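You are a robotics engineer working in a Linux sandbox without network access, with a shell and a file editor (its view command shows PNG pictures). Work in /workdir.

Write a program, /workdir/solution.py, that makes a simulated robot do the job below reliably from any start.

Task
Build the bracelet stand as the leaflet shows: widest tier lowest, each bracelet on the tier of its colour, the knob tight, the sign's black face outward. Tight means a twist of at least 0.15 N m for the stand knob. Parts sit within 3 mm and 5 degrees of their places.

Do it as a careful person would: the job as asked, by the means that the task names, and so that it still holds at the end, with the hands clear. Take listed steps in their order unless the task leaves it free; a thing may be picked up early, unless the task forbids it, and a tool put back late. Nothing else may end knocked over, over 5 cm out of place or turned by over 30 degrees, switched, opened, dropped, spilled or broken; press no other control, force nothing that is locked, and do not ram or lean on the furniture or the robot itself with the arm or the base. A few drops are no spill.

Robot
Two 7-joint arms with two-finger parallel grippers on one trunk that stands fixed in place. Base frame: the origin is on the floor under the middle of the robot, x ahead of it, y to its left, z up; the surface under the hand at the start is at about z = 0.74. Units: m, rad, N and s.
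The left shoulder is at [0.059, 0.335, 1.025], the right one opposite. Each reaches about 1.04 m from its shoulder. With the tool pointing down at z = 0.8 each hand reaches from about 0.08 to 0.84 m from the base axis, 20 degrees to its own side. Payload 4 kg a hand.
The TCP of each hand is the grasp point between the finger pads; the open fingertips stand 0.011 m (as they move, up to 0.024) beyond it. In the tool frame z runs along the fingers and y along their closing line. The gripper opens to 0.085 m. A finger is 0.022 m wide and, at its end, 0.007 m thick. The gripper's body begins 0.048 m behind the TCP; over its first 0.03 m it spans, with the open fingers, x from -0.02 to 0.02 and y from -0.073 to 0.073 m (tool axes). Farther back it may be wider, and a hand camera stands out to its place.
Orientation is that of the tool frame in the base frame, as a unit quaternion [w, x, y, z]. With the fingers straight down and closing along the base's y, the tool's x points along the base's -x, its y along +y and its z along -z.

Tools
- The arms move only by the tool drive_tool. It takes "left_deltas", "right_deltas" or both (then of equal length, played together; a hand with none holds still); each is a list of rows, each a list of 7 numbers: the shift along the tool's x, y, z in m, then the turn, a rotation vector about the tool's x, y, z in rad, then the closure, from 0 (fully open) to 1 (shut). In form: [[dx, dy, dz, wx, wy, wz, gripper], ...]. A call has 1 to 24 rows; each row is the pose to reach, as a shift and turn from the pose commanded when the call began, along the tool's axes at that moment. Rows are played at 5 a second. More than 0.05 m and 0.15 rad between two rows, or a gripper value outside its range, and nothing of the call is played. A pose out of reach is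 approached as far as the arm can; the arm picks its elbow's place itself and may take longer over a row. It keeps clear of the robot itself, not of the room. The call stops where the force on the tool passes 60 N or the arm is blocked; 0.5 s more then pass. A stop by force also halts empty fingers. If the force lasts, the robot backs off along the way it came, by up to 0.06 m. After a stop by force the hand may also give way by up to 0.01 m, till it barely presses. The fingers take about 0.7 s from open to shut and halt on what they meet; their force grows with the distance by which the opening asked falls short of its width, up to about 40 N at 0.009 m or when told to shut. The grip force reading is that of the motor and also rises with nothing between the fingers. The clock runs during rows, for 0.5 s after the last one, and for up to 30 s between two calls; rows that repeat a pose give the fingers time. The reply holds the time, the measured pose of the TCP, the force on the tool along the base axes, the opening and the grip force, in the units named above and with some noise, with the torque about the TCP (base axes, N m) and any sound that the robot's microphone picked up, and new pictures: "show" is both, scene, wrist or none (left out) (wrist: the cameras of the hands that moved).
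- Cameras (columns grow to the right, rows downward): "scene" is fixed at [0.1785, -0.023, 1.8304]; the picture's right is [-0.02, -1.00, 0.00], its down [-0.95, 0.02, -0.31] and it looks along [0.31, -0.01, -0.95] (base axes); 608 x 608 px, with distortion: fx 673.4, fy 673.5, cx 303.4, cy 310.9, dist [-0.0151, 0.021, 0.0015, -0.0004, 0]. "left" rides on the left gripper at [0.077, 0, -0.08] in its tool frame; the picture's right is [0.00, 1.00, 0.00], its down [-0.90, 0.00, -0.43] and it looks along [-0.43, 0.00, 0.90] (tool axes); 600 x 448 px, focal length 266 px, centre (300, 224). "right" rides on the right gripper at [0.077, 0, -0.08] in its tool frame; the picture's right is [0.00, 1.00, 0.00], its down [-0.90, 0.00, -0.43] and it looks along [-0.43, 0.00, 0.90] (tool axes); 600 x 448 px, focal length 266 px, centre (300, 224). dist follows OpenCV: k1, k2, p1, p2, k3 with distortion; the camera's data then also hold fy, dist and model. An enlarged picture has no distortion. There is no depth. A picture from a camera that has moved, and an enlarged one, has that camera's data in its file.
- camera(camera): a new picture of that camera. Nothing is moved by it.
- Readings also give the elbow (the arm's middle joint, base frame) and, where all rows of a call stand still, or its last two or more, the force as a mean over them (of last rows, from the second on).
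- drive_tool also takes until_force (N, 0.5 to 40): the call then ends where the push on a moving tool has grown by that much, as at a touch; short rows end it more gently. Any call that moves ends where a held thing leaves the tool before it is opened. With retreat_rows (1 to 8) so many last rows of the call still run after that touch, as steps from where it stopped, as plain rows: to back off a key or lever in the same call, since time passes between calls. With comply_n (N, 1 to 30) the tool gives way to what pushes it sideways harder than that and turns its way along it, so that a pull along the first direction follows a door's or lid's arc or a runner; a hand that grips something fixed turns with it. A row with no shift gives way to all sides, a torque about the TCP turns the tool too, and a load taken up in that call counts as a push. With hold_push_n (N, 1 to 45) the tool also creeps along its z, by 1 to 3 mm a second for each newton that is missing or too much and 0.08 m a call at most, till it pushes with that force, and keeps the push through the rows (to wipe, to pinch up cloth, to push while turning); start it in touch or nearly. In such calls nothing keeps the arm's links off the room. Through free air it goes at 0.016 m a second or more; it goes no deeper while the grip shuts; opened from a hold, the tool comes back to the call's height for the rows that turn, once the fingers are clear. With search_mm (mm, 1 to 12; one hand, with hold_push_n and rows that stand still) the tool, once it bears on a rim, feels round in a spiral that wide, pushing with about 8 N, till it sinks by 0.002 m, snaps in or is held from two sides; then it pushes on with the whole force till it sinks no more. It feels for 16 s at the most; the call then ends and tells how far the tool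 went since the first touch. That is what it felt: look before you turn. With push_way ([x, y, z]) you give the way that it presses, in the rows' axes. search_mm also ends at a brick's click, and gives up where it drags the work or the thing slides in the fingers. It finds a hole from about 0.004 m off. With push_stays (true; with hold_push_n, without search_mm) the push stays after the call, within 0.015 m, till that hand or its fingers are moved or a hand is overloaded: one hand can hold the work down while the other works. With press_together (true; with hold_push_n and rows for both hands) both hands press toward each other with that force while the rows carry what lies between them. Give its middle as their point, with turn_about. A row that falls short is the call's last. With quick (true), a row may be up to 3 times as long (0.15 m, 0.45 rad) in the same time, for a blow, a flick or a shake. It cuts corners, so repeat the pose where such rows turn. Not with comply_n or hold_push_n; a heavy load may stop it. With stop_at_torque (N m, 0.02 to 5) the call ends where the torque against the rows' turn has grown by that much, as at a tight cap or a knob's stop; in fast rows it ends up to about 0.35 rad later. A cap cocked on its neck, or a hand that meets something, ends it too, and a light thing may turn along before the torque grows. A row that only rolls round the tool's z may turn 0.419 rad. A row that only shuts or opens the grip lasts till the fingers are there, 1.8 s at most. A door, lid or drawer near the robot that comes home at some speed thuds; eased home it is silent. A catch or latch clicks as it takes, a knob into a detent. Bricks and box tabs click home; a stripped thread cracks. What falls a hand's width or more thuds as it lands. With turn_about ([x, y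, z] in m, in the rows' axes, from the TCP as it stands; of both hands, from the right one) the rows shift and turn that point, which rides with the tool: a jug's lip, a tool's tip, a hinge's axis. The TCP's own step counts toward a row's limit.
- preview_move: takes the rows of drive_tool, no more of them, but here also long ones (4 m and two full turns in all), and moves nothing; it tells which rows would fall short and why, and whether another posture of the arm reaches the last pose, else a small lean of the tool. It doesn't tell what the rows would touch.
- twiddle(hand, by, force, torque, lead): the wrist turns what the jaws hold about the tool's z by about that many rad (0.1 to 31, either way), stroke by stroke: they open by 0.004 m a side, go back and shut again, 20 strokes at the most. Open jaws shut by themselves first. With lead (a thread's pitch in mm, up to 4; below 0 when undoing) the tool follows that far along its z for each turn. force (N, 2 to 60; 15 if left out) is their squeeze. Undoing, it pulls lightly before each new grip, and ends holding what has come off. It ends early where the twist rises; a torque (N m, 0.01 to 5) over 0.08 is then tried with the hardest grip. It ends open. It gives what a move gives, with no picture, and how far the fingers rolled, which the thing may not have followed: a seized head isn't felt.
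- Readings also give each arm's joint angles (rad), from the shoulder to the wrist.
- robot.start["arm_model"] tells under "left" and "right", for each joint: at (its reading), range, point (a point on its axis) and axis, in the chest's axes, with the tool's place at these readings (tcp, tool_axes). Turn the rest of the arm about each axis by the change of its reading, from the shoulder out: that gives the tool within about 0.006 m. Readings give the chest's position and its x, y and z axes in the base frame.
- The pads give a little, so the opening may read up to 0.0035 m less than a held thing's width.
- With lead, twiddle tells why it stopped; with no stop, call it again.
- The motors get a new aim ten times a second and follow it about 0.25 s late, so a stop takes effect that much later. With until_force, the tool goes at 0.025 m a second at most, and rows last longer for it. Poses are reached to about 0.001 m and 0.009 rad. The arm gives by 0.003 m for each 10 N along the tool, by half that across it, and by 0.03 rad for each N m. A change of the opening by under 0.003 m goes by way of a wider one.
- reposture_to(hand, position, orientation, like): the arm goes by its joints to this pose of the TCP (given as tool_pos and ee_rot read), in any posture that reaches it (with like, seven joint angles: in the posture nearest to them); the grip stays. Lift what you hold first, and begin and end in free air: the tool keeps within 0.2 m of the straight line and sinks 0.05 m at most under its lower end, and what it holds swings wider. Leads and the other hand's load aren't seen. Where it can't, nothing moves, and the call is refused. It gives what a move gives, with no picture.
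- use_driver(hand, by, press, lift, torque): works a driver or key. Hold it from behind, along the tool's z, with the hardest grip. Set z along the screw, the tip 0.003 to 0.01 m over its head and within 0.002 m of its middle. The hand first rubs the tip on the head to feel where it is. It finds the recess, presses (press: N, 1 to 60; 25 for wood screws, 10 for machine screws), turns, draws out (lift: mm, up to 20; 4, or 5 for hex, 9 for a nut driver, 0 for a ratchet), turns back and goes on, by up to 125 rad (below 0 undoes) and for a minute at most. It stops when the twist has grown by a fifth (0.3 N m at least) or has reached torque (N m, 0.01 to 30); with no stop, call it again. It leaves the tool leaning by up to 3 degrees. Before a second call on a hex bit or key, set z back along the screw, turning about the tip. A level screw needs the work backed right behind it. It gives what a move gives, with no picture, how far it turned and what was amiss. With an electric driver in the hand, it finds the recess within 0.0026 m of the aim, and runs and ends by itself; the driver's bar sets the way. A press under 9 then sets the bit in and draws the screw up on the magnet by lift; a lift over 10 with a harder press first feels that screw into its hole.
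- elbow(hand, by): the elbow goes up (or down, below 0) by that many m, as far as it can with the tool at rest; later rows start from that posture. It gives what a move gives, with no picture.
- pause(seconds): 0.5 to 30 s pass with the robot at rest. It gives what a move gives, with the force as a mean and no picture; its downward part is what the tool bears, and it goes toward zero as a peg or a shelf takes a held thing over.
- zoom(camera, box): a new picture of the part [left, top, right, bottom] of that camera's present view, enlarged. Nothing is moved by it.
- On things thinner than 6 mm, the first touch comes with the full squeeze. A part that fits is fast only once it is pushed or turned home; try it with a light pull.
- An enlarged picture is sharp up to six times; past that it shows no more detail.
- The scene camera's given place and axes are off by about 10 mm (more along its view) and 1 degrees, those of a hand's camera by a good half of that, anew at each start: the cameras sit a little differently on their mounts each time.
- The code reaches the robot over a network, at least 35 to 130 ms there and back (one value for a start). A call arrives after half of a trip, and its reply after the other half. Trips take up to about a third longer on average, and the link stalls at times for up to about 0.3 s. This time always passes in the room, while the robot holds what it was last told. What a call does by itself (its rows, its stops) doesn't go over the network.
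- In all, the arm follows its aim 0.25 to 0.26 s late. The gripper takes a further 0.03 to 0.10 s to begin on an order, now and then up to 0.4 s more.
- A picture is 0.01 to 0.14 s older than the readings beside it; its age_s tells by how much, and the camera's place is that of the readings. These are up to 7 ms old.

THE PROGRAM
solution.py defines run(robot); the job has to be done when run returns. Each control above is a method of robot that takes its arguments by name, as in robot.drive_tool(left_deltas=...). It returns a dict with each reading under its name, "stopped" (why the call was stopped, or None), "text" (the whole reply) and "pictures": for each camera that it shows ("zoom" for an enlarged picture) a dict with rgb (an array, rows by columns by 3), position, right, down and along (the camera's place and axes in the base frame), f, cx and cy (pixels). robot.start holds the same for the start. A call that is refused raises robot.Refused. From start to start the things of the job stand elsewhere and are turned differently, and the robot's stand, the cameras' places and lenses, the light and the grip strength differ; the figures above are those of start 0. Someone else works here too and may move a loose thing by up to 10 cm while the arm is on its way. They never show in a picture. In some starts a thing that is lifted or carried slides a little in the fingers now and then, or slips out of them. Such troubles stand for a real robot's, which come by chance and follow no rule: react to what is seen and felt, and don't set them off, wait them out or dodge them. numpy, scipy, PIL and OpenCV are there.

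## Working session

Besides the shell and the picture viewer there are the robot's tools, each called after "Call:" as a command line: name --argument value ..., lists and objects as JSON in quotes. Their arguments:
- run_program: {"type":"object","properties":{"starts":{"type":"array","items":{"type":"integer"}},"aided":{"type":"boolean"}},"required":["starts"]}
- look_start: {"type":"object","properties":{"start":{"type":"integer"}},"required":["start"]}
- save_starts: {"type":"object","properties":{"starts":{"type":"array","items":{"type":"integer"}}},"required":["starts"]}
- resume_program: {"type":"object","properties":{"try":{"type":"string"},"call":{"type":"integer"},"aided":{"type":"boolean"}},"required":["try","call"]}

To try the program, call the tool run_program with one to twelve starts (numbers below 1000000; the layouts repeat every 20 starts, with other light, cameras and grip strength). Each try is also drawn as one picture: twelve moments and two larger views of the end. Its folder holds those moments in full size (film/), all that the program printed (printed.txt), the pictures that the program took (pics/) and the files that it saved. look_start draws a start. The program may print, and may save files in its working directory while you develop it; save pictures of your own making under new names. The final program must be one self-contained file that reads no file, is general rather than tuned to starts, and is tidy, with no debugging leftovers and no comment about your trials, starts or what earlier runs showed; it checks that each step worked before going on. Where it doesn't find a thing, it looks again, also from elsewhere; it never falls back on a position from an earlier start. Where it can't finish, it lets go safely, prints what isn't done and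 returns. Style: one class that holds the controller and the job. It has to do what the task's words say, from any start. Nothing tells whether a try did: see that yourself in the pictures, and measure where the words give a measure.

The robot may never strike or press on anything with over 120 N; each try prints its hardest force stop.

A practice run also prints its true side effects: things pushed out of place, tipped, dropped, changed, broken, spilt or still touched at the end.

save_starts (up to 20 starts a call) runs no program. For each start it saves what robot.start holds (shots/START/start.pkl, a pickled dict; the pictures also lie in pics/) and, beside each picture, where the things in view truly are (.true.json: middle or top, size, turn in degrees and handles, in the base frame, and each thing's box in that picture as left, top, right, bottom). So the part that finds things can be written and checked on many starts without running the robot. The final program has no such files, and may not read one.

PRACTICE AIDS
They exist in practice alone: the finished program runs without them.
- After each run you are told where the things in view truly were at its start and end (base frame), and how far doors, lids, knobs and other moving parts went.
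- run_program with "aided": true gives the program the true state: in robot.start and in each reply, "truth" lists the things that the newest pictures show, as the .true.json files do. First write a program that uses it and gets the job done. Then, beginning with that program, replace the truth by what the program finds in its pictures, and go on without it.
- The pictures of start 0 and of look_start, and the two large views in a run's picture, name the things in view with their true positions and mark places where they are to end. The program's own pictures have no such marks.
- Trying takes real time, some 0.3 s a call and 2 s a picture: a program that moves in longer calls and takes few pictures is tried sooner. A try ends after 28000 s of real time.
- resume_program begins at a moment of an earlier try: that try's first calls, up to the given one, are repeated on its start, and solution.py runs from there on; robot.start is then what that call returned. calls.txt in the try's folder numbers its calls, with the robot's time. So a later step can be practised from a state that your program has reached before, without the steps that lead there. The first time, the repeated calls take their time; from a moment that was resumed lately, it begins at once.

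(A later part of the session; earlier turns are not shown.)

```bash
cd /workdir && cat src/10_geometry.py src/20_shapes.py src/30_parts.py
```

```text
"""Builds the bracelet stand: five tiers with their bracelets, top disc, knob and sign.

Parts are found in the scene camera's picture, measured with the hand cameras by fitting
their edges, and moved along paths planned on a height map of the table. Lengths are in
metres and poses are 4 x 4 matrices in the base frame, unless a name or comment says mm.
"""
from contextlib import suppress
from types import SimpleNamespace as Record

import cv2
import numpy as np
from scipy.ndimage import gaussian_filter1d, grey_closing, uniform_filter1d
from scipy.optimize import least_squares
from scipy.spatial.transform import Rotation

MM = 0.001
DEG = np.pi / 180
UP = np.array([0.0, 0.0, 1.0])
HANDS = ("left", "right")


# ---------------------------------------------------------------- poses

def unit(vectors):
    return vectors / np.maximum(np.linalg.norm(vectors, axis=-1, keepdims=True), 1e-9)


def dot(first, second):
    return (first * second).sum(-1)


def turn(vector):
    return Rotation.from_rotvec(vector).as_matrix()


def turn_vector(rotation):
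    return Rotation.from_matrix(rotation).as_rotvec()


def pose(position=(0, 0, 0), rotation=np.eye(3)):
    matrix = np.eye(4)
    matrix[:3, :3], matrix[:3, 3] = rotation, position
    return matrix


def upright(position, yaw):
    return pose(position, turn(UP * yaw))


def inverse(frame):
    return np.linalg.inv(frame)


def place(frame, points):
    return np.asarray(points) @ frame[:3, :3].T + frame[:3, 3]


def shifted(frames, shift):
    result = np.array(frames)
    result[..., :3, 3] += shift
    return result


def nudged(frame, step):
    """The frame after a shift and a turn along its own axes."""
    return frame @ pose(step[:3], turn(step[3:]))


def difference(first, second):
    """The shift and turn from the first frame to the second, along the first's axes."""
    between = inverse(first) @ second
    return np.r_[between[:3, 3], turn_vector(between[:3, :3])]


def apart(first, second):
    return np.linalg.norm(first[:3, 3] - second[:3, 3])


def yaw_of(frame):
    return np.arctan2(frame[1, 0] - frame[0, 1], frame[0, 0] + frame[1, 1])


def lean_of(frame):
    return np.arccos(np.clip(frame[2, 2], -1, 1))


def wrapped(angle, period=2 * np.pi):
    return (angle + period / 2) % period - period / 2


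def ramp(value, low, high):
    """Rises from 0 at low to 1 at high."""
    return np.clip((value - low) / (high - low), 0, 1)


POINTING_DOWN = np.diag([-1.0, 1.0, -1.0])


def attitude(yaw, tilt=0.0):
    """A tool pointing down, tilted about its closing line away from its camera, then yawed."""
    return turn(UP * yaw) @ turn([0, -tilt, 0]) @ POINTING_DOWN


def tool_yaw(tool):
    return yaw_of(tool[:3, :3] @ POINTING_DOWN)


# ---------------------------------------------------------------- shapes (given in mm)

def ring(inner, outer, bottom, top, material=None):
    return Record(low=np.array([-outer, -outer, bottom]) * MM, high=np.array([outer, outer, top]) * MM,
                  radii=(inner * MM if inner else -1.0, outer * MM), material=material)


def box(xs, ys, zs, material=None):
    low, high = np.sort(np.array([xs, ys, zs], float) * MM).T
    return Record(low=low, high=high, radii=None, material=material)


def inside(solids, points, grown=0.0):
    result = np.zeros(points.shape[:-1], bool)
    radius = np.hypot(points[..., 0], points[..., 1])
    for solid in solids:
        within = ((points > solid.low - grown) & (points < solid.high + grown)).all(-1)
        if solid.radii:
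            within &= (radius > solid.radii[0] - grown) & (radius < solid.radii[1] + grown)
        result |= within
    return result


def skin(solid, spacing):
    """Points that cover a solid's surface."""
    axes = [np.linspace(a, b, int(np.ceil((b - a) / spacing)) + 1) for a, b in zip(solid.low, solid.high)]
    points = np.stack(np.meshgrid(*axes), -1).reshape(-1, 3)
    return points[inside([solid], points, 0.2 * MM) & ~inside([solid], points, -spacing)]


def cloud(solids, spacing):
    return np.vstack([skin(solid, spacing) for solid in solids])


def coloured_dots(solids, spacing=1.4 * MM):
    """Surface points, each with the index of its material."""
    materials = list(dict.fromkeys(solid.material for solid in solids))
    skins = [skin(solid, spacing) for solid in solids]
    labels = [np.full(len(points), materials.index(solid.material)) for solid, points in zip(solids, skins)]
    return Record(points=np.vstack(skins), labels=np.concatenate(labels), materials=materials)


def masked(dots, points):
    """The dots, with points of no particular look that may cover them."""
    return Record(points=np.vstack([dots.points, points]), materials=dots.materials,
                  labels=np.r_[dots.labels, np.full(len(points), len(dots.materials))])


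# Channels: logarithms of red, green and blue, and the texture that marks braided cord.
ANY = np.zeros(4)
BRIGHTER = np.array([0.4, 0.4, 0.4, 0.0])
SMOOTHER = np.array([0.0, 0.0, 0.0, -1.0])


def edge(points, tangents, face, contrast=ANY, outline=False, weight=1):
    """Points along an edge, running anticlockwise round the face (given by its normal) whose rim it is.

    contrast is the way the picture's channels change outward across it (none: any way).
    An outline edge counts only where it is part of the silhouette.
    """
    count = len(points)
    return Record(points=points * MM, tangents=tangents, face=np.tile(face, (count, 1)),
                  contrast=np.tile(contrast, (count, 1)), outline=np.full(count, outline),
                  weight=np.full(count, float(weight)))


def colour_step(inner, outer):
    step = np.log(outer) - np.log(inner)
    step -= step.mean()
    return np.r_[step / np.linalg.norm(step), 0] / min(np.linalg.norm(step) * 1.5, 1)


def circle(radius, height, *kind, **named):
    angle = np.linspace(0, 2 * np.pi, int(np.clip(radius * 4, 32, 140)), endpoint=False)
    cos, sin = np.cos(angle), np.sin(angle)
    return edge(np.c_[radius * cos, radius * sin, height + 0 * cos], np.c_[-sin, cos, 0 * cos], UP, *kind, **named)


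def polygon(corners, *kind, **named):
    corners = np.array(corners, float)
    sides = np.roll(corners, -1, 0) - corners
    edges = []
    for corner, side in zip(corners, sides):
        along = np.linspace(0.12, 0.88, int(np.clip(np.linalg.norm(side) / 1.5, 10, 40)))
        tangents = np.tile(unit(side), (len(along), 1))
        edges.append(edge(corner + np.outer(along, side), tangents, unit(np.cross(*sides[:2])), *kind, **named))
    return edges


def rectangle(xs, ys, z, *kind, **named):
    corners = [(xs[0], ys[0], z), (xs[1], ys[0], z), (xs[1], ys[1], z), (xs[0], ys[1], z)]
    return polygon(corners, *kind, **named)


def joined(edges):
    return Record(**{key: np.concatenate([getattr(e, key) for e in edges]) for key in vars(edges[0])})


# ---------------------------------------------------------------- the parts
# A part's frame has its origin under its axis, z up and x toward the back of the stand.

TIER_COLOURS = ("purple", "teal", "yellow", "pink", "white")      # widest first
BASE_TOP, TIER_PITCH, FELT, DISC_HEIGHT = 24.0, 33.0, 9.2, 18.0   # mm
STUD_TOP, SLOT_X, SLOT_DEPTH, PEG = 62.0, -83.0, 12.0, (-8, 8)    # mm
SIGN_LENGTH = 70.0                                                # mm
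LABEL_WIDTH = 22 * MM
# Colours as multiples of the table's.
SHADES = {"purple": (0.56, 0.42, 0.9), "teal": (0.3, 0.74, 0.82), "yellow": (1.2, 1.08, 0.4),
          "pink": (1.25, 0.68, 1.0), "white": (1.2, 1.24, 1.3), "wood": (1.2, 1.08, 0.84),
          "brass": (0.95, 0.76, 0.28), "table": (1.0, 1.0, 1.0)}


def make_part(name, kind, solids, edges, seat=(0, 0, 0), repeats=1, dots=None, least_share=0.4, **sizes):
    """seat: its place on the base. repeats: how many turns about its axis fit that place. dots: what it looks like,
    if not like its solids. least_share: of its edges, that a picture must show. sizes: its width between the fingers, the lowest
    height of their tips (floor), and how far over its seat it first meets the stand (entry).
    """
    return Record(name=name, kind=kind, solids=solids, edges=joined(edges), seat=pose(np.array(seat) * MM),
                  repeats=repeats, cloud=cloud(solids, 3 * MM), least_share=least_share,
                  dots=dots or coloured_dots(solids), pose=None, mounted=False,
                  **{key: value * MM for key, value in sizes.items()})


def make_base():
    xs, ys, slot = (-100, 62), (-62, 62), ((SLOT_X - 3, SLOT_X + 3), (-35.6, 35.6))
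    solids = [box(xs, ys, (0, BASE_TOP), "walnut"), box(PEG, PEG, (BASE_TOP, 33.5), "walnut"),
              box(*slot, (BASE_TOP - 1, BASE_TOP + 0.1), "slot")]
    edges = (rectangle(xs, ys, BASE_TOP - 0.2, BRIGHTER, outline=True) + rectangle(xs, ys, BASE_TOP - 0.2, weight=0.3)
             + rectangle(*slot, BASE_TOP, BRIGHTER) + rectangle(PEG, PEG, 33.4, weight=0.5))
    return make_part("base", "base", solids, edges)


def make_tier(level):
    colour, felt, hub = TIER_COLOURS[level], 51.8 - 2.95 * level, 24.3 - 1.6 * level
    to_wood = colour_step(SHADES[colour], SHADES["wood"])
    solids = [ring(0, felt + 1.5, 0, FELT - 0.2, "wood"), ring(0, felt, 4, FELT, colour),
              ring(0, hub, 4, TIER_PITCH, "wood")]
    edges = [circle(felt, FELT, to_wood), circle(hub, FELT, -to_wood), circle(hub - 0.5, 32.6, weight=0.5)]
    if colour == TIER_COLOURS[-1]:
        solids.append(ring(0, 4, 30, STUD_TOP))
        edges.append(circle(3, STUD_TOP, weight=0.5))
    else:
        solids.append(ring(0, 10, 30, 42.4, "wood"))
    return make_part(f"{colour} tier", "tier", solids, edges, (0, 0, BASE_TOP + level * TIER_PITCH), 4,
                     width=2 * hub, floor=FELT + 3, waist=23, entry=9.5)


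def make_bracelet(level):
    colour, middle = TIER_COLOURS[level], 36.2 - 1.6 * level
    inner, outer, cord = middle - 4.6, middle + 4.5, f"{colour} cord"
    solids = [ring(inner, outer, 3, 16.5, cord), box((middle, outer + 8), (-6, 6), (4, 15), cord)]
    edges = [circle(radius, height, contrast, outline=True) for height in (4, 15.5)
             for radius, contrast in ((outer, SMOOTHER), (inner, -SMOOTHER))]
    over_hub = (STUD_TOP if colour == TIER_COLOURS[-1] else 42.4) - FELT
    return make_part(f"{colour} bracelet", "bracelet", solids, edges, (0, 0, BASE_TOP + level * TIER_PITCH + FELT),
                     dots=coloured_dots(solids[:1]), width=2 * outer, floor=3, waist=10, entry=over_hub)


def make_disc():
    solids = [ring(0, 40, 0, 6, "walnut"), ring(0, 17, 0, DISC_HEIGHT, "walnut")]
    edges = [circle(40, 6, BRIGHTER, outline=True), circle(40, 0, BRIGHTER, outline=True, weight=0.5),
             circle(17, DISC_HEIGHT, weight=0.5), circle(4.5, DISC_HEIGHT, BRIGHTER, weight=2)]
    return make_part("top disc", "disc", solids, edges, (0, 0, BASE_TOP + 5 * TIER_PITCH), 24,
                     least_share=0.3, width=34, floor=8, waist=15, entry=STUD_TOP - TIER_PITCH)


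def make_knob():
    to_table = colour_step(SHADES["brass"], SHADES["table"])
    solids = [ring(0, 9.5, 0, 7, "brass"), ring(0, 13.75, 6, 17.8, "brass"), ring(0, 9, 17, 20, "brass")]
    edges = [circle(radius, height, to_table, outline=True) for radius, height in ((13.75, 6), (13.75, 17.8), (9.5, 0))]
    edges.append(circle(4.1, 0, BRIGHTER, weight=2))
    dots = coloured_dots([ring(4, 9.5, 0, 7, "brass"), ring(0, 4, 0, 1, "hole"), *solids[1:]], 0.5 * MM)
    return make_part("knob", "knob", solids, edges, (0, 0, BASE_TOP + 5 * TIER_PITCH + DISC_HEIGHT), 24, dots,
                     width=27.5, floor=5, waist=12, entry=STUD_TOP - TIER_PITCH - DISC_HEIGHT)


def sign_solids(foot):
    return [box((-2.3, 2.5), (-35, 35), (foot, foot + 52), "wood"),
            box((-2.6, -2.0), (-34.5, 34.5), (foot, foot + 51.5), "black")]


def make_sign():
    face = np.array([(-2.5, 34.6, 0), (-2.5, -34.6, 0), (-2.5, -34.6, 51.6), (-2.5, 34.6, 51.6)])
    edges = (polygon(face, BRIGHTER) + rectangle((-2.3, 2.3), (-34.8, 34.8), 51.7)
             + polygon(face * (-1, -1, 1), colour_step(SHADES["wood"], SHADES["table"]), outline=True))
    return make_part("sign", "sign", sign_solids(0), edges, (SLOT_X, 0, BASE_TOP - SLOT_DEPTH),
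                     least_share=0.3, width=5, floor=22, waist=30, entry=SLOT_DEPTH)


SIGN_IN_HOLDER = pose((0, 0, 4 * MM))


def make_holder():
    solids = [box((-16, 16), (-48, 48), (0, 14), "wood")]
    return make_part("sign holder", "holder", solids, rectangle((-15.8, 15.8), (-47.8, 47.8), 13.7),
                     dots=coloured_dots(solids + sign_solids(4)))


def make_leaflet():
    """The sheet leans back from the middle of its lower edge."""
    solids = [box((z / 2 - 4, z / 2 + 8), (-216, 216), (z, z + 12)) for z in range(0, 265, 12)]
    y, z = np.mgrid[-210:210:1.2, 0:265:0.9].reshape(2, -1)
    dots = Record(points=np.c_[z / 2, y, z] * MM, labels=np.zeros(len(y), int), materials=["paper"])
    return make_part("leaflet", "leaflet", solids, rectangle((0, 1), (-210, 210), 0), dots=dots)


# ---------------------------------------------------------------- the hand (tool frame)

FULL_OPENING = 0.0855
CAMERA_PLACE, CAMERA_AXIS = np.array([0.077, 0, -0.08]), np.array([-0.431, 0, 0.902])


def fingertip(opening):
    """How far the fingertips stand beyond the TCP; their links swing forward as they shut."""
    return np.sqrt(0.0572 ** 2 - (opening / 2 - 0.005) ** 2) - 0.0322


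def finger_solids(opening):
    half, tip = opening / 2 / MM, fingertip(opening) / MM
    solids = [box((-20, 20), (-63 - 0.3 * half, 63 + 0.3 * half), (-98, -47))]
    for side in (-1, 1):
        solids += [box((-11, 11), (side * half, side * (half + 7.5)), (tip - 38, tip)),
                   box((-11, 11), (side * half, side * (half + 13)), (tip - 38, tip - 7)),
                   box((-18, 18), (side * (half - 8), side * (half + 33)), (tip - 60, tip - 36)),
                   box((-14, 14), (side * half, side * min(half + 50, 76)), (tip - 72, tip - 52))]
    return solids


# The palm, wrist, camera with its stalk, vision module and connector.
PALM_CLOUD = cloud([ring(0, 38, -260, -97), ring(0, 60, -360, -260), box((64, 99), (-14, 14), (-111, -78)),
                    box((35, 70), (-6, 6), (-122, -98)), box((0, 79), (-46, 46), (-166, -134)),
                    box((-56, -30), (-18, 18), (-118, -79))], 9 * MM)


def hand_cloud(opening):
    return np.vstack([PALM_CLOUD, cloud(finger_solids(opening), 8 * MM)])
```

```bash
cd /workdir && cat src/40_vision.py
```

```text
# ---------------------------------------------------------------- pictures

def picture_frame(picture):
    """The camera's pose as the picture gives it."""
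    axes = np.array([picture["right"], picture["down"], picture["along"]]).T
    return pose(picture["position"], Rotation.from_matrix(axes).as_matrix())


def make_view(picture, camera, covers=()):
    """covers: (solids, pose) of the things known to stand in this view."""
    return Record(rgb=np.asarray(picture["rgb"], np.float32) + 1, camera=camera, covers=list(covers), channels={},
                  focal=np.array([picture["f"], picture.get("fy", picture["f"])]),
                  centre=np.array([picture["cx"], picture["cy"]]) - 0.5, dist=picture.get("dist"))


def changed(record, **fields):
    return Record(**{**vars(record), **fields})


def project(view, points):
    """Pixel columns and rows; points behind the camera land far outside the picture."""
    local = (points - view.camera[:3, 3]) @ view.camera[:3, :3]
    flat = np.clip(local[..., :2] / np.maximum(local[..., 2:], 1e-4), -3, 3)
    if view.dist is not None:
        k1, k2, p1, p2, k3 = view.dist
        x, y = flat[..., 0], flat[..., 1]
        r2 = np.minimum(x * x + y * y, 1)
        gain = 1 + r2 * (k1 + r2 * (k2 + r2 * k3))
        flat = np.stack([x * gain + 2 * p1 * x * y + p2 * (r2 + 2 * x * x),
                         y * gain + 2 * p2 * x * y + p1 * (r2 + 2 * y * y)], -1)
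    return flat * view.focal + view.centre


def sample(image, pixels):
    return cv2.remap(image, np.float32(pixels), None, cv2.INTER_LINEAR, borderMode=cv2.BORDER_REPLICATE)


def in_picture(view, pixels, border=2):
    return ((pixels > border) & (pixels < np.array(view.rgb.shape[1::-1]) - 1 - border)).all(-1)


def pixels_per_metre(view, point):
    return view.focal[0] / max((point - view.camera[:3, 3]) @ view.camera[:3, 2], 0.03)


def table_colour(view, table_z):
    """The median of the greyish pixels on the work area, or of the whole picture if that is out of sight."""
    spots = np.mgrid[0.25:0.75:0.005, -0.42:0.4:0.005, table_z:table_z + 1].reshape(3, -1).T
    pixels = project(view, spots)
    column, row = pixels[in_picture(view, pixels)].astype(int).T
    colours = view.rgb[row, column]
    colours = colours[(colours.min(1) > 0.72 * colours.max(1)) & (colours.max(1) > 0.5 * np.median(view.rgb))]
    return np.median(colours if len(colours) > 200 else view.rgb.reshape(-1, 3), 0)


def covered_pixels(view, covers):
    """Marks the pixels that show these things."""
    mask = np.zeros(view.rgb.shape[:2], np.uint8)
    for solids, frame in covers:
        for solid in solids:
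            hollow = solid.radii and solid.radii[0] > 0
            size = max(solid.high - solid.low)
            pixels = project(view, place(frame, skin(solid, size / 14))).astype(np.int32)
            if hollow:
                for pixel in pixels.tolist():
                    cv2.circle(mask, pixel, int(size / 20 * pixels_per_metre(view, frame[:3, 3])), 1, -1)
            else:
                cv2.fillConvexPoly(mask, cv2.convexHull(pixels), 1)
    return mask


def texture(logs, scale):
    """Fine contrast in the direction that has least, so that lone edges don't count; scale is in pixels a millimetre."""
    fine = cv2.GaussianBlur(logs, (0, 0), max(0.3 * scale, 0.6))
    across, down = (cv2.Sobel(fine, -1, *order) * max(scale, 2) / 8 for order in ((1, 0), (0, 1)))
    a, b, c = (cv2.GaussianBlur(product, (0, 0), max(0.8 * scale, 1.1))
               for product in (across * across, across * down, down * down))
    return np.sqrt(np.maximum((a + c) / 2 - np.hypot((a - c) / 2, b), 0))


# ---------------------------------------------------------------- finding a part

CELL = 2 * MM


def top_view(view, centre, reach, table_z, cell=CELL):
    """The picture laid on the level plane through centre: what its cells look like, and which are in sight."""
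    steps = np.arange(-round(reach / cell), round(reach / cell) + 1) * cell
    points = centre + np.stack([*np.meshgrid(steps, steps, indexing="ij"), np.zeros((len(steps),) * 2)], -1)
    pixels = project(view, points)
    scale = pixels_per_metre(view, centre)
    rgb = view.rgb / np.float32(table_colour(view, table_z))
    rough = texture(np.log(rgb.mean(-1) + 0.08), scale * MM)
    colours, rough = (sample(cv2.GaussianBlur(image, (0, 0), 0.35 * cell * scale), pixels) for image in (rgb, rough))
    top = Record(view=view, cell=cell, points=points, pixels=pixels, seen=np.float32(in_picture(view, pixels)))
    hide(top, view.covers)
    top.maps = material_maps(colours, rough, top.seen > 0)
    return top


def hide(top, covers):
    top.seen *= sample(covered_pixels(top.view, covers), top.pixels) == 0


def material_maps(rgb, rough, seen):
    """For each material, how much each cell looks like it (0 to 1)."""
    hue, saturation, value = cv2.split(cv2.cvtColor(rgb, cv2.COLOR_RGB2HSV))
    grey = ramp(saturation, 0.2, 0.12)
    plain = np.where(seen & (saturation < 0.14) & (value > 0.45), value, 1.0)
    lit = value / (cv2.medianBlur(np.uint8(np.clip(plain, 0, 2) * 127), 111) / np.float32(127))

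    def tint(middle, width, least):
        off = 180 - np.abs(np.abs(hue - middle) - 180)
        return ramp(off, width + 6, width) * ramp(saturation, least - 0.08, least + 0.04)

    dark = ramp(lit, 0.9, 0.76) * ramp(lit, 0.12, 0.2) * ramp(saturation, 0.62, 0.52)
    maps = {"purple": tint(258, 22, 0.25), "teal": tint(189, 14, 0.3), "yellow": tint(50, 9, 0.46),
            "pink": tint(326, 20, 0.22), "white": grey * ramp(lit, 1.04, 1.14), "brass": tint(43, 12, 0.48),
            "wood": tint(38, 16, 0.15) * ramp(saturation, 0.56, 0.46) * ramp(lit, 0.55, 0.7),
            "walnut": dark * np.maximum(tint(15, 20, 0.1), 0.6 * ramp(saturation, 0.3, 0.2)),
            "black": ramp(lit, 0.6, 0.45), "paper": grey * ramp(value, 1.08, 1.2),
            "clutter": np.maximum(ramp(saturation, 0.4, 0.5), ramp(value, 0.4, 0.3)),
            "slot": ramp(value / cv2.blur(value, (11, 11)), 0.9, 0.72),
            "hole": ramp(value / cv2.blur(value, (19, 19)), 0.9, 0.6) * 2,
            "table": grey * ramp(lit, 0.4, 0.6) * ramp(lit, 1.3, 1.1)}
    maps.update({f"{colour} cord": maps[colour] for colour in TIER_COLOURS})
    maps["white cord"] = grey * ramp(rough, 0.02, 0.06) * ramp(lit, 0.45, 0.6)
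    return {name: np.float32(values) for name, values in maps.items()}


def cells_of(top, points):
    """The rows and columns at which points show in a top view."""
    eye, corner = top.view.camera[:3, 3], top.points[0, 0]
    slope = (points[..., :2] - eye[:2]) / np.maximum(eye[2] - points[..., 2:], 0.01)
    return (eye[:2] + slope * (eye[2] - corner[2]) - corner[:2]) / top.cell


def stencil(top, dots, frame):
    """The cells that each material of a part covers in a top view, and a band of cells round them."""
    points = place(frame, dots.points)
    flat = cells_of(top, points) - (frame[:2, 3] - top.points[0, 0, :2]) / top.cell
    half = int(np.abs(flat).max()) + 6
    order = np.argsort(points[:, 2])
    row, column = (np.round(flat[order]).astype(int) + half).T
    image = np.full((2 * half + 1,) * 2, -1)
    image[row, column] = dots.labels[order]
    regions = {name: image == i for i, name in enumerate(dots.materials) if name and (image == i).sum() > 25}
    body = np.uint8(image >= 0)
    return regions, cv2.dilate(body, np.ones((9, 9))) > cv2.dilate(body, np.ones((3, 3)))


def match_shape(top, dots, frames, reach, nearness=0.0):
    """The best match of a shape slid by up to reach from any of these poses: (score from 0 to 1, pose)."""
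    distance = np.linalg.norm(top.points[..., :2] - frames[0][:2, 3], axis=-1)
    rows, columns = np.nonzero(distance <= reach)
    best = (0.0, frames[0])
    if not len(rows):
        return best
    first, last = np.array([rows.min(), columns.min()]), np.array([rows.max(), columns.max()]) + 1
    window = np.s_[first[0]:last[0], first[1]:last[1]]

    def total(image, kernel):
        end = last + len(kernel) - 1
        padded = np.pad(image * top.seen, len(kernel) // 2)[first[0]:end[0], first[1]:end[1]]
        return cv2.matchTemplate(padded, np.float32(kernel), cv2.TM_CCORR)

    for frame in frames:
        regions, around = stencil(top, dots, frame)
        main, *others = sorted(regions, key=lambda name: -regions[name].sum())
        body = regions[main] / regions[main].sum()
        score = total(top.maps[main], body - around / around.sum()) / np.maximum(total(np.float32(1), body), 0.6)
        for name in others:
            score *= 0.3 + 0.7 * ramp(total(top.maps[name], regions[name] / regions[name].sum()), 0, 0.6)
        score *= (distance[window] <= reach) / (1 + nearness * distance[window])
        cell = np.unravel_index(np.argmax(score), score.shape)
        if score[cell] > best[0]:
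            best = (float(score[cell]), pose(np.r_[top.points[window][cell][:2], frame[2, 3]], frame[:3, :3]))
    return best


def turned(frame, degrees):
    return [frame @ upright((0, 0, 0), angle * DEG) for angle in degrees]


def find(top, part, expected, reach, nearness=0.0):
    """Where a part stands within reach of the expected pose: (score, pose). A round one keeps its turn."""
    coarse = fine = (0,)
    if part.kind in ("base", "holder") and part.pose is None:
        coarse, fine = range(0, 360, 30), range(-186, 180, 6)
    elif part.kind in ("base", "leaflet"):
        coarse, fine = range(-24, 25, 12), range(-9, 10, 3)
    rough = match_shape(top, part.dots, turned(expected, coarse), reach, nearness)[1]
    return match_shape(top, part.dots, turned(rough, fine), 0.06 if len(fine) > 1 else 0.025)


# ---------------------------------------------------------------- measuring a part

def channels(view, point):
    """The channels in which edges are sought, for things as far away as point."""
    scale = round(pixels_per_metre(view, point) * MM * 2) / 2
    if scale not in view.channels:
        logs = np.log(view.rgb + 12)
        rough = ramp(texture(logs.mean(-1), scale), 0.02, 0.08)
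        view.channels[scale] = np.dstack([cv2.GaussianBlur(logs, (0, 0), 0.7), np.float32(rough)])
    return view.channels[scale]


def visible(view, solids, points, frame, outline=False, grown=-0.45 * MM):
    """Which points of a part can be seen; outline points also need the part not to lie behind them."""
    ray = place(inverse(frame), view.camera[:3, 3]) - points
    length = np.linalg.norm(ray, axis=1, keepdims=True)

    def along(steps):
        return points[:, None] + (ray / length)[:, None] * steps[..., None]

    steps = np.geomspace(0.7 * MM, 0.09, 45)[None]
    clear = ~inside(solids, along(steps), grown).any(1) & ~(outline & inside(solids, along(-steps), grown).any(1))
    far = place(frame, along(length * np.linspace(0.015, 0.9, 80)))
    for cover, cover_frame in view.covers:
        clear &= ~inside(cover, place(inverse(cover_frame), far), 1.5 * MM).any(1)
    return clear & in_picture(view, project(view, place(frame, points)), 4)


def match_edges(view, part, frame, reach):
    """Pairs the edge points that show with the strongest fitting edge within reach of each."""
    edges, scale = part.edges, pixels_per_metre(view, frame[:3, 3])
    shown = visible(view, part.solids, edges.points, frame, edges.outline)
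    span = max(round(reach * scale), 2)
    offsets = np.arange(-span - 0.5, span + 0.6, 0.5)
    pixels = project(view, place(frame, edges.points))
    tangent = project(view, place(frame, edges.points + edges.tangents * 0.1 * MM)) - pixels
    facing = np.sign(dot(place(inverse(frame), view.camera[:3, 3]) - edges.points, edges.face))
    normal = unit(tangent[:, ::-1] * [-1, 1]) * facing[:, None]
    spots = pixels[:, None] + normal[:, None] * offsets[None, :, None]
    image, stride = channels(view, frame[:3, 3]), max(scale * MM, 1) if part.kind == "bracelet" else 1
    step = sample(image, spots + stride * normal[:, None]) - sample(image, spots - stride * normal[:, None])
    contrast = np.where(edges.contrast.any(1)[:, None], np.einsum("nkc,nc->nk", step, edges.contrast),
                        np.linalg.norm(step[..., :3], axis=-1))
    inner = contrast[:, 1:-1]
    peaks = inner * (inner >= contrast[:, :-2]) * (inner >= contrast[:, 2:])
    best = np.argmax(np.minimum(peaks, 0.4) * (1 - 0.5 * np.abs(offsets[1:-1]) / span), 1)
    rows = np.arange(len(best))
    before, peak, after = (contrast[rows, best + k] for k in range(3))
    offset = offsets[best + 1] + 0.25 * np.clip((before - after) / np.minimum(before - 2 * peak + after, -1e-6), -2, 2)
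    used = shown & (peaks[rows, best] > (0.2 if part.kind == "bracelet" else 0.04))
    return Record(points=edges.points[used], pixels=(pixels + normal * offset[:, None])[used], normal=normal[used],
                  weight=(edges.weight * ramp(peak, 0.02, 0.12))[used], possible=edges.weight[shown].sum(), scale=scale)


def fit(views, part, start, freedom, reach, pivot=None):
    """The pose at which a part's edges best meet those in these views: (pose, share of edges met).

    freedom: how far it may be from start, along and about the axes of pivot (or its own).
    reach: how far the first search for edges goes.
    """
    tolerance = (1.8 if part.kind == "bracelet" else 0.35) * MM
    pivot = start if pivot is None else pivot
    local, freedom, step = inverse(pivot) @ start, np.maximum(freedom, 1e-6), np.zeros(6)

    def errors(trial):
        frame = nudged(pivot, trial) @ local
        return np.concatenate([dot(project(view, place(frame, match.points)) - match.pixels, match.normal) / match.scale
                               for view, match in zip(views, matches)])

    for span in np.geomspace(reach, 2 * tolerance, 4):
        matches = [match_edges(view, part, nudged(pivot, step) @ local, span) for view in views]
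        weights, spread = np.concatenate([match.weight for match in matches]), max(span / 2, tolerance)
        if len(weights) < 15:
            return start, 0.0
        for _ in range(6):
            off = errors(step)
            slope = np.array([errors(step + d) - off for d in np.eye(6) * 1e-6]).T * 1e6
            weight = weights / (1 + (off / spread) ** 2) ** 2 / (4 * spread) ** 2
            step -= np.linalg.solve((slope.T * weight) @ slope + np.diag(freedom ** -2.0),
                                    slope.T @ (weight * off) + step / freedom ** 2)
    met = np.abs(errors(step)) < tolerance + 0.5 / matches[0].scale
    possible = max(sum(match.possible for match in matches), 0.15 * part.edges.weight.sum())
    return nudged(pivot, step) @ local, weights[met].sum() / possible


def label_turn(view, tier, frame):
    """How far a tier is turned from frame, by the four labels on its rim; None if none shows."""
    radius, angles = tier.solids[0].radii[1] + 0.5 * MM, np.arange(0, 360, 0.25) * DEG
    outward = np.c_[np.cos(angles), np.sin(angles), 0 * angles]
    rim = outward * radius + UP * np.linspace(2, 7, 11)[:, None, None] * MM
    strip = sample(np.log(view.rgb.mean(-1)), project(view, place(frame, rim)))
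    ray = place(inverse(frame), view.camera[:3, 3]) - rim[0]
    facing = ramp((ray * outward).sum(1) / np.linalg.norm(ray, axis=1), 0.1, 0.35)
    facing *= visible(view, [], rim[0], frame)
    letter = int(5 * MM / radius / angles[1]) | 1
    ink = uniform_filter1d(grey_closing(strip, (1, letter), mode="wrap") - strip, 2, axis=0).max(0)
    ink = grey_closing(ink, letter, mode="wrap")
    strongest = (ink * facing).max()
    evidence = (facing * (ramp(ink / max(strongest, 1e-6), 0.2, 0.5) - 0.5)).reshape(4, -1).sum(0)
    scores = uniform_filter1d(evidence, int(LABEL_WIDTH / radius / angles[1]) | 1, mode="wrap")
    if strongest < 0.15 or scores.max() < 0.12:
        return None
    return wrapped(angles[np.argmax(scores)], np.pi / 2)


def knot_turn(view, bracelet, frame, most=np.pi):
    """How far a bracelet is turned from frame, by its knot; None if that doesn't show."""
    loop, knot = bracelet.solids
    angles = np.arange(0, 360, 2) * DEG
    radii, heights = np.mgrid[loop.high[0] + 3 * MM:knot.high[0]:2 * MM, 5 * MM:15 * MM:4 * MM].reshape(2, -1, 1)
    points = np.stack([radii * np.cos(angles), radii * np.sin(angles), heights + 0 * angles], -1)
    shown = visible(view, [loop], points.reshape(-1, 3), frame, True, 1.5 * MM).reshape(-1, len(angles))
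    rough = sample(channels(view, frame[:3, 3]), project(view, place(frame, points)))[..., 3]
    scores = gaussian_filter1d((rough * shown).sum(0) / np.maximum(shown.sum(0), 2), 3, mode="wrap")
    scores *= np.abs(wrapped(angles)) <= most
    return wrapped(angles[np.argmax(scores)]) if scores.max() > 0.3 else None


def adjust_camera(sightings, spots, loose, spread):
    """The correction of a camera's pose, and the spots, that best explain where its pictures show them.

    sightings: (view, index of a spot, its pixel). loose: how far the spots may be off along the table
    and how far the table's height. spread: how far the camera may be off (m, rad). Also gives each error in pixels.
    """
    def unpack(values):
        return values[:6], spots + np.c_[values[7:].reshape(-1, 2), np.full(len(spots), values[6])]

    def errors(values):
        step, moved = unpack(values)
        return np.array([project(changed(view, camera=nudged(view.camera, step)), moved[index]) - pixel
                         for view, index, pixel in sightings])

    sizes = np.r_[np.repeat(spread, 3), loose[1], np.full(2 * len(spots), loose[0])]
    values = least_squares(lambda trial: np.r_[errors(trial).ravel() / 0.25, trial / sizes], 0 * sizes,
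                           x_scale=sizes, loss="soft_l1").x
    return (*unpack(values), np.linalg.norm(errors(values), axis=1))
```

```bash
cd /workdir && cat src/45_fallen.py src/50_plan.py
```

```text
# ---------------------------------------------------------------- a part that may lie anyhow

def weigh(top, part, things):
    """Notes how much better each material of a part explains each cell than the table and the known things do."""
    def region(points):
        image = np.zeros_like(top.seen)
        image[tuple(np.round(cells_of(top, points)).astype(int).clip(0, len(image) - 1).T)] = 1
        return cv2.dilate(image, np.ones((int(2 * MM / top.cell) * 2 + 1,) * 2))

    usual, in_front = np.zeros((2, *top.seen.shape))
    for thing in things:
        points = place(thing.pose, thing.dots.points)
        in_front = np.maximum(in_front, region(points[points[:, 2] > top.points[0, 0, 2]]))
        for index, name in enumerate(thing.dots.materials):
            usual = np.maximum(usual, region(points[thing.dots.labels == index]) * top.maps.get(name, 0))
    top.gains = {}
    for name in filter(None, part.dots.materials):
        look, table = top.maps[name], top.maps["table"] * (name != "white")
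        gain = look - np.maximum(usual, table * (1 - look))
        top.gains[name] = np.float32(np.maximum(gain, 0.8 * in_front - 1) * top.seen)
    return top


def orientations(part, step):
    """Rotations about this step apart that cover every way in which a part can lie."""
    spins = np.arange(0, np.pi, step) if part.kind == "sign" else (0,)
    return [turn(UP * bearing) @ turn((0, lean, 0)) @ turn(UP * spin) for spin in spins
            for lean in np.linspace(0, np.pi / 2 if part.kind == "bracelet" else np.pi, int(np.pi / step) + 1)
            for bearing in np.linspace(0, 2 * np.pi, int(2 * np.pi * np.sin(lean) / step) + 1, endpoint=False)]


def match_in_space(tops, part, rotations, centre, reach, table_z):
    """For each rotation, where within reach of centre a part best explains these top views: (score, pose)."""
    steps = np.linspace(-reach, reach, 21)
    spots = centre + np.stack(np.meshgrid(steps, steps, steps), -1).reshape(21, -1, 3)
    results, middle = [], middle_of(part)
    for rotation in rotations:
        frame, score = pose(centre - rotation @ middle, rotation), 0
        for top in tops:
            regions = stencil(top, part.dots, frame)[0]
            total = sum(cv2.filter2D(top.gains[name], -1, np.float32(region), borderType=cv2.BORDER_CONSTANT)
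                        for name, region in regions.items())
            origin = (frame[:2, 3] - top.points[0, 0, :2]) / top.cell
            score = score + sample(total, (origin + cells_of(top, spots) - cells_of(top, centre))[..., ::-1])
        over = lowest(part.cloud, frame) + spots[..., 2] - centre[2] - table_z
        score = score * ramp(over, -6 * MM, -MM) / (1 + np.abs(over))
        best = np.unravel_index(np.argmax(score), score.shape)
        results.append((score[best], shifted(frame, spots[best] - centre)))
    return sorted(results, key=lambda result: -result[0])


def middle_of(part):
    return UP * (part.cloud[:, 2].max() + part.cloud[:, 2].min()) / 2


def candidates(tops, part, centre, table_z):
    """The likeliest poses of a part near centre, best first: (score, pose)."""
    kept = []
    for _, frame in match_in_space(tops, part, orientations(part, 22 * DEG), centre, 0.04, table_z):
        axes = np.s_[:3, :3] if part.kind == "sign" else np.s_[:3, 2:3]
        if len(kept) < 4 and all(np.abs(frame[axes] - other[axes]).max() > 0.6 for other in kept):
            kept.append(frame)
    results = []
    for frame in kept:
        for step, reach in ((12, 12), (8, 8), (4, 5), (2, 5)):
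            turns = np.mgrid[-1:2, -1:2, -1:2].reshape(3, -1).T
            turns = turns if part.kind == "sign" else turns[turns[:, 2] == 0]
            rotations = [frame[:3, :3] @ turn(vector * step * DEG) for vector in turns]
            score, frame = match_in_space(tops, part, rotations, place(frame, middle_of(part)), reach * MM, table_z)[0]
        results.append((score, frame))
    return sorted(results, key=lambda result: -result[0])
# ---------------------------------------------------------------- reach and clearance

SIDE = {"left": 1, "right": -1}
UPPER_ARM, FOREARM, WRIST_TO_TCP = 0.4208, 0.3144, 0.3095
ELBOW_SWIVEL = 20 * DEG
REST_JOINTS = [-1.4, 0.3, -1.1, 1.6, 0.3, 1.4, 1.9]
TRUNK_CLOUD = np.mgrid[-0.1:0.15:0.003, -0.45:0.45:0.003, 0.9:1].reshape(3, -1).T
MAP_CELL, MAP_CORNER, MAP_SHAPE = 3 * MM, np.array([-0.2, -1.0]), (480, 660)
ROW_SHIFT, ROW_TURN, ROWS_A_CALL = 0.044, 0.12, 18


def shoulder_of(hand):
    return np.array([0.06, 0.335 * SIDE[hand], 1.025])


def rest_pose(hand):
    return pose((0.33, 0.55 * SIDE[hand], 1.1), attitude(SIDE[hand] * np.pi / 2))


def posture(hand, tools):
    """The elbow-up postures for these tool poses; strain is 0 at ease and 1 at a joint's limit."""
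    shoulder, along = shoulder_of(hand), tools[..., :3, 2]
    wrist = tools[..., :3, 3] - WRIST_TO_TCP * along
    stretch = np.linalg.norm(wrist - shoulder, axis=-1)
    ray = unit(wrist - shoulder)
    leftward = unit(np.cross(UP, ray))
    swivel = (ELBOW_SWIVEL * SIDE[hand] - 0.9 * dot(along, leftward))[..., None]
    out = np.cos(swivel) * np.cross(ray, leftward) + np.sin(swivel) * leftward
    foot = (UPPER_ARM ** 2 - FOREARM ** 2 + stretch ** 2) / (2 * stretch)
    elbow = shoulder + ray * foot[..., None] + out * np.sqrt(np.maximum(UPPER_ARM ** 2 - foot ** 2, 0))[..., None]
    forearm = unit(wrist - elbow)
    elbow_axis, bent = np.cross(out, ray), np.cross(forearm, along)
    hinge = unit(bent * np.sign(dot(bent, elbow_axis))[..., None] + 0.3 * elbow_axis)
    twist = np.arccos(np.clip(dot(hinge, elbow_axis), -1, 1))
    bend = np.arccos(np.clip(dot(forearm, along), -1, 1))
    roll = np.arctan2(dot(hinge, tools[..., :3, 0]), -dot(hinge, tools[..., :3, 1]))
    limits = ((stretch, 0.66, 0.722), (stretch, 0.36, 0.27), (twist, 0.8, 1.2), (bend, 1.7, 1.98),
              (np.abs(roll), 2.2, 2.9))
    strain = np.max([(value - easy) / (limit - easy) for value, easy, limit in limits], 0).clip(0)
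    return Record(effort=2 * strain ** 2 + 20 * (strain > 1), roll=roll, elbow=elbow, wrist=wrist)


def map_cells(points):
    cells = np.clip(((points[..., :2] - MAP_CORNER) / MAP_CELL).astype(int), 0, np.array(MAP_SHAPE) - 1)
    return cells[..., 0], cells[..., 1]


def height_map(points):
    heights = np.zeros(MAP_SHAPE, np.float32)
    points = points[np.argsort(points[:, 2])]
    heights[map_cells(points)] = points[:, 2]
    return heights


def widened(heights, margin):
    size = 2 * round(margin / MAP_CELL) + 1
    return cv2.dilate(heights, cv2.getStructuringElement(cv2.MORPH_ELLIPSE, (size, size))) + min(margin, 0.02)


def rise_needed(heights, hand, body, tool):
    """How far the tool has to rise for the hand's body and the forearm to be over the heights."""
    arm = posture(hand, tool)
    points = np.vstack([place(tool, body), np.linspace(arm.wrist, arm.elbow, 30) - 0.07 * UP])
    return (heights[map_cells(points)] - points[:, 2]).max()


def crowding(heights, body, level=0.0):
    """A function that gives the cost of a tool pose: the nearer to things that rise over this level, the more."""
    heights = heights * (heights > level)
    maps = [(widened(heights, margin * MM), cost) for margin, cost in ((21, 0), (12, 0.5), (6, 2), (3, 5))]
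    return lambda hand, tool: next((cost for wide, cost in maps if rise_needed(wide, hand, body, tool) <= 0), 30)


def cheapest(costs, more_cost):
    """The index with the least cost, where the slow more_cost(*index) is added only as far as needed."""
    best = (np.inf, None)
    for flat in np.argsort(costs, axis=None)[:400]:
        index = np.unravel_index(flat, costs.shape)
        if costs[index] >= best[0]:
            break
        best = min(best, (costs[index] + more_cost(*index), index), key=lambda pair: pair[0])
    return best[1]


def swing(hand, start, goal, angle, ease, leaning):
    """Poses from start to goal round the shoulder, yawing by angle.

    An ease under 1 changes the reach early. leaning is the share of the way in which the tool
    gives up its first tilt, and that in which it takes on its last.
    """
    centre = shoulder_of(hand) * [1, 1, 0]
    (x0, y0, z0), (x1, y1, z1) = start[:3, 3] - centre, goal[:3, 3] - centre
    first, last = (turn_vector(attitude(tool_yaw(tool)).T @ tool[:3, :3]) for tool in (start, goal))
    count = int(max(apart(start, goal) / 0.035, np.hypot(angle, np.linalg.norm(last - first)) / 0.11)) + 2
    path = []
    for share in np.linspace(0, 1, count):
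        eased = share ** ease if ease >= 1 else 1 - (1 - share) ** (1 / ease)
        radius = np.interp(eased, (0, 1), (np.hypot(x0, y0), np.hypot(x1, y1)))
        bearing = np.interp(share, (0, 1), (np.arctan2(y0, x0), np.arctan2(y1, x1)))
        position = centre + [radius * np.cos(bearing), radius * np.sin(bearing), z0 + (z1 - z0) * share]
        tilt = first * ramp(share, leaning, 0) + last * ramp(share, 1 - leaning, 1)
        path.append(pose(position, attitude(tool_yaw(start) + angle * share) @ turn(tilt)))
    path = np.array(path)
    arm = posture(hand, path[1:-1]).wrist - shoulder_of(hand)
    stretch = np.linalg.norm(arm, axis=1, keepdims=True)
    path[1:-1, :2, 3] += unit(arm[:, :2]) * (np.clip(stretch, 0.31, 0.7) - stretch)
    return path


def route(hand, start, goal, body, heights):
    """The easiest way from start to goal that keeps the body over the heights."""
    short = wrapped(tool_yaw(goal) - tool_yaw(start))
    options = []
    for angle in (short, short - np.copysign(2 * np.pi, short)):
        for ease, leaning in ((1, 1), (0.4, 1), (2.5, 1), (1, 0.3), (0.4, 0.3), (2.5, 0.3)):
            path = swing(hand, start, goal, angle, ease, leaning)
            needed = path[:, 2, 3] + [max(rise_needed(heights, hand, body, tool), 0) for tool in path]
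            rows = np.arange(len(path))
            path[:, 2, 3] = (needed - 0.035 * np.maximum(np.abs(rows - rows[:, None]) - 1, 0)).max(1)
            cost = posture(hand, path).effort.max() + 0.02 * len(path) + 3 * (path[:, 2, 3].max() - 1) + 0.1 * (ease != 1)
            options.append((cost, list(path)))
            if posture(hand, path).effort.max() < 1:
                break
    path = min(options, key=lambda option: option[0])[1]
    # A pose is repeated where the way bends, since the arm follows late and would cut the corner.
    if apart(start, path[0]) > 0.005:
        path.insert(0, path[0])
    return path + [path[-1]] * int(apart(goal, path[-1]) > 0.005) + [goal]


def in_rows(poses):
    """The poses after the first, with as many between them as the limits of a row ask for."""
    rows = []
    for first, second in zip(poses, poses[1:]):
        step = difference(first, second)
        count = int(max(np.linalg.norm(step[:3]) / ROW_SHIFT, np.linalg.norm(step[3:]) / ROW_TURN)) + 1
        rows += [nudged(first, step * (i + 1) / count) for i in range(count)]
    return rows


def grasp_at(point, rotation, width):
    """The tool pose whose pads hold this point near their tips."""
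    return pose(point - rotation[:, 2] * (fingertip(width) - 7 * MM), rotation)


def width_of(part, grasp):
    """How wide a part is between the fingers; the sign may be held by its faces or by its ends."""
    return SIGN_LENGTH * MM if part.kind == "sign" and abs(grasp[1, 1]) > 0.5 else part.width


def room_for(width):
    return min(width + (10 if width < 12 * MM else 20) * MM, FULL_OPENING)


def lowest(points, frames):
    """The height of the lowest of these points, in each of these frames."""
    return (frames[..., 2, :3] @ points.T).min(-1) + frames[..., 2, 3]


def grasps_of(part):
    """The tool poses that hold a part, in its own frame, and what each costs."""
    options = []
    if part.kind == "sign":
        for side in (-1, 1):
            for lean in (45, 50, 55, 60, 65):
                grasp = grasp_at(np.array([0, 20 * side, 36]) * MM, attitude(side * np.pi / 2, -lean * DEG), part.width)
                options.append((grasp, 0.01 * lean))
    else:
        for yaw in np.arange(0, 360, 10) * DEG:
            off_knot = abs(np.sin(yaw)) if part.kind == "bracelet" else 0
            for tilt in np.array((0, -12, 12, -24, 24)) * DEG:
                height = part.floor + 7 * MM * np.cos(tilt) + 9 * MM * abs(np.sin(tilt))
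                if off_knot < 0.8:
                    options.append((grasp_at(UP * height, attitude(yaw, tilt), part.width),
                                    (20 if part.kind == "knob" else 6) * tilt ** 2 + 0.5 * off_knot))
    return tuple(np.array(column) for column in zip(*options))


def turning_grasps(part, ground):
    """The tool poses that close along a part's y axis at any tilt, clear of the ground, in the part's frame."""
    grasps, across = [], part.pose[:3, 1]
    for closing in (across, -across):
        down = unit(closing * closing[2] - UP)
        for tilt in np.arange(-60, 61, 10) * DEG:
            rotation = turn(closing * tilt) @ np.c_[np.cross(closing, down), closing, down]
            width = width_of(part, inverse(part.pose) @ pose(rotation=rotation))
            tool = grasp_at(place(part.pose, UP * part.waist), rotation, width)
            tips = np.array([(x * MM, y * width / 2, fingertip(width)) for x in (-11, 11) for y in (-1.1, 1.1)])
            grasps.append(inverse(part.pose) @ shifted(tool, UP * max(ground + 1.5 * MM - lowest(tips, tool), 0)))
    return np.array(grasps)


def resting_poses(part, spot, yaws):
    """The poses at a spot in which a part is upright or, if it is now upside down, on its side."""
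    tilts = (-np.pi / 2, np.pi / 2) if lean_of(part.pose) > 135 * DEG else (0,)
    rests = [upright(spot, yaw) @ pose(rotation=turn((0, tilt, 0))) for yaw in yaws for tilt in tilts]
    return np.array([shifted(rest, UP * (spot[2] - lowest(part.cloud, rest)) * bool(tilts[0])) for rest in rests])


def aimed(spot, yaw, tilt, distance, right=0.0, down=0.0):
    """The tool pose whose camera sees a spot from this distance, off its axis by these slopes."""
    rotation = attitude(yaw, tilt)
    ray = unit(CAMERA_AXIS + [0, right, 0] + down * np.cross(CAMERA_AXIS, [0, 1, 0]))
    return pose(spot - rotation @ (CAMERA_PLACE + distance * ray), rotation)


def viewpoints(part):
    """Tool poses from which a part on the table can be measured, and what each costs."""
    tilts = {"tier": (17, 5), "sign": (20, 0, -20, -40)}.get(part.kind, (-17, -5))
    spot, near = place(part.pose, part.cloud.mean(0)), 0.21 if part.kind == "tier" else 0.19
    options = []
    for yaw in np.arange(0, 360, 15) * DEG:
        for rank, tilt in enumerate(tilts):
            for distance, cost in ((near, 0), (0.3, 1.5)):
                tool = aimed(spot, yaw, tilt * DEG, distance)
                facing = unit(place(inverse(part.pose) @ tool, CAMERA_PLACE))[0]
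                options.append((tool, cost + (2 * ramp(facing, -0.3, 0.1) if part.kind == "sign" else rank)))
    return tuple(np.array(column) for column in zip(*options))


def vantage(part, tools, rise=0.07):
    """From where a hand that holds a part for these placing poses sees the stand past it."""
    result = np.array(tools)
    across, along = result[..., :3, 0], result[..., :3, 2]
    if part.kind == "sign":
        result[..., :3, 3] += UP * (part.entry + 0.04) - rise * unit(along * (1, 1, 0))
    else:
        back = (part.entry + rise + CAMERA_PLACE[0] * across[..., 2:]) / along[..., 2:]
        result[..., :3, 3] += back * along - CAMERA_PLACE[0] * across
    return result
```

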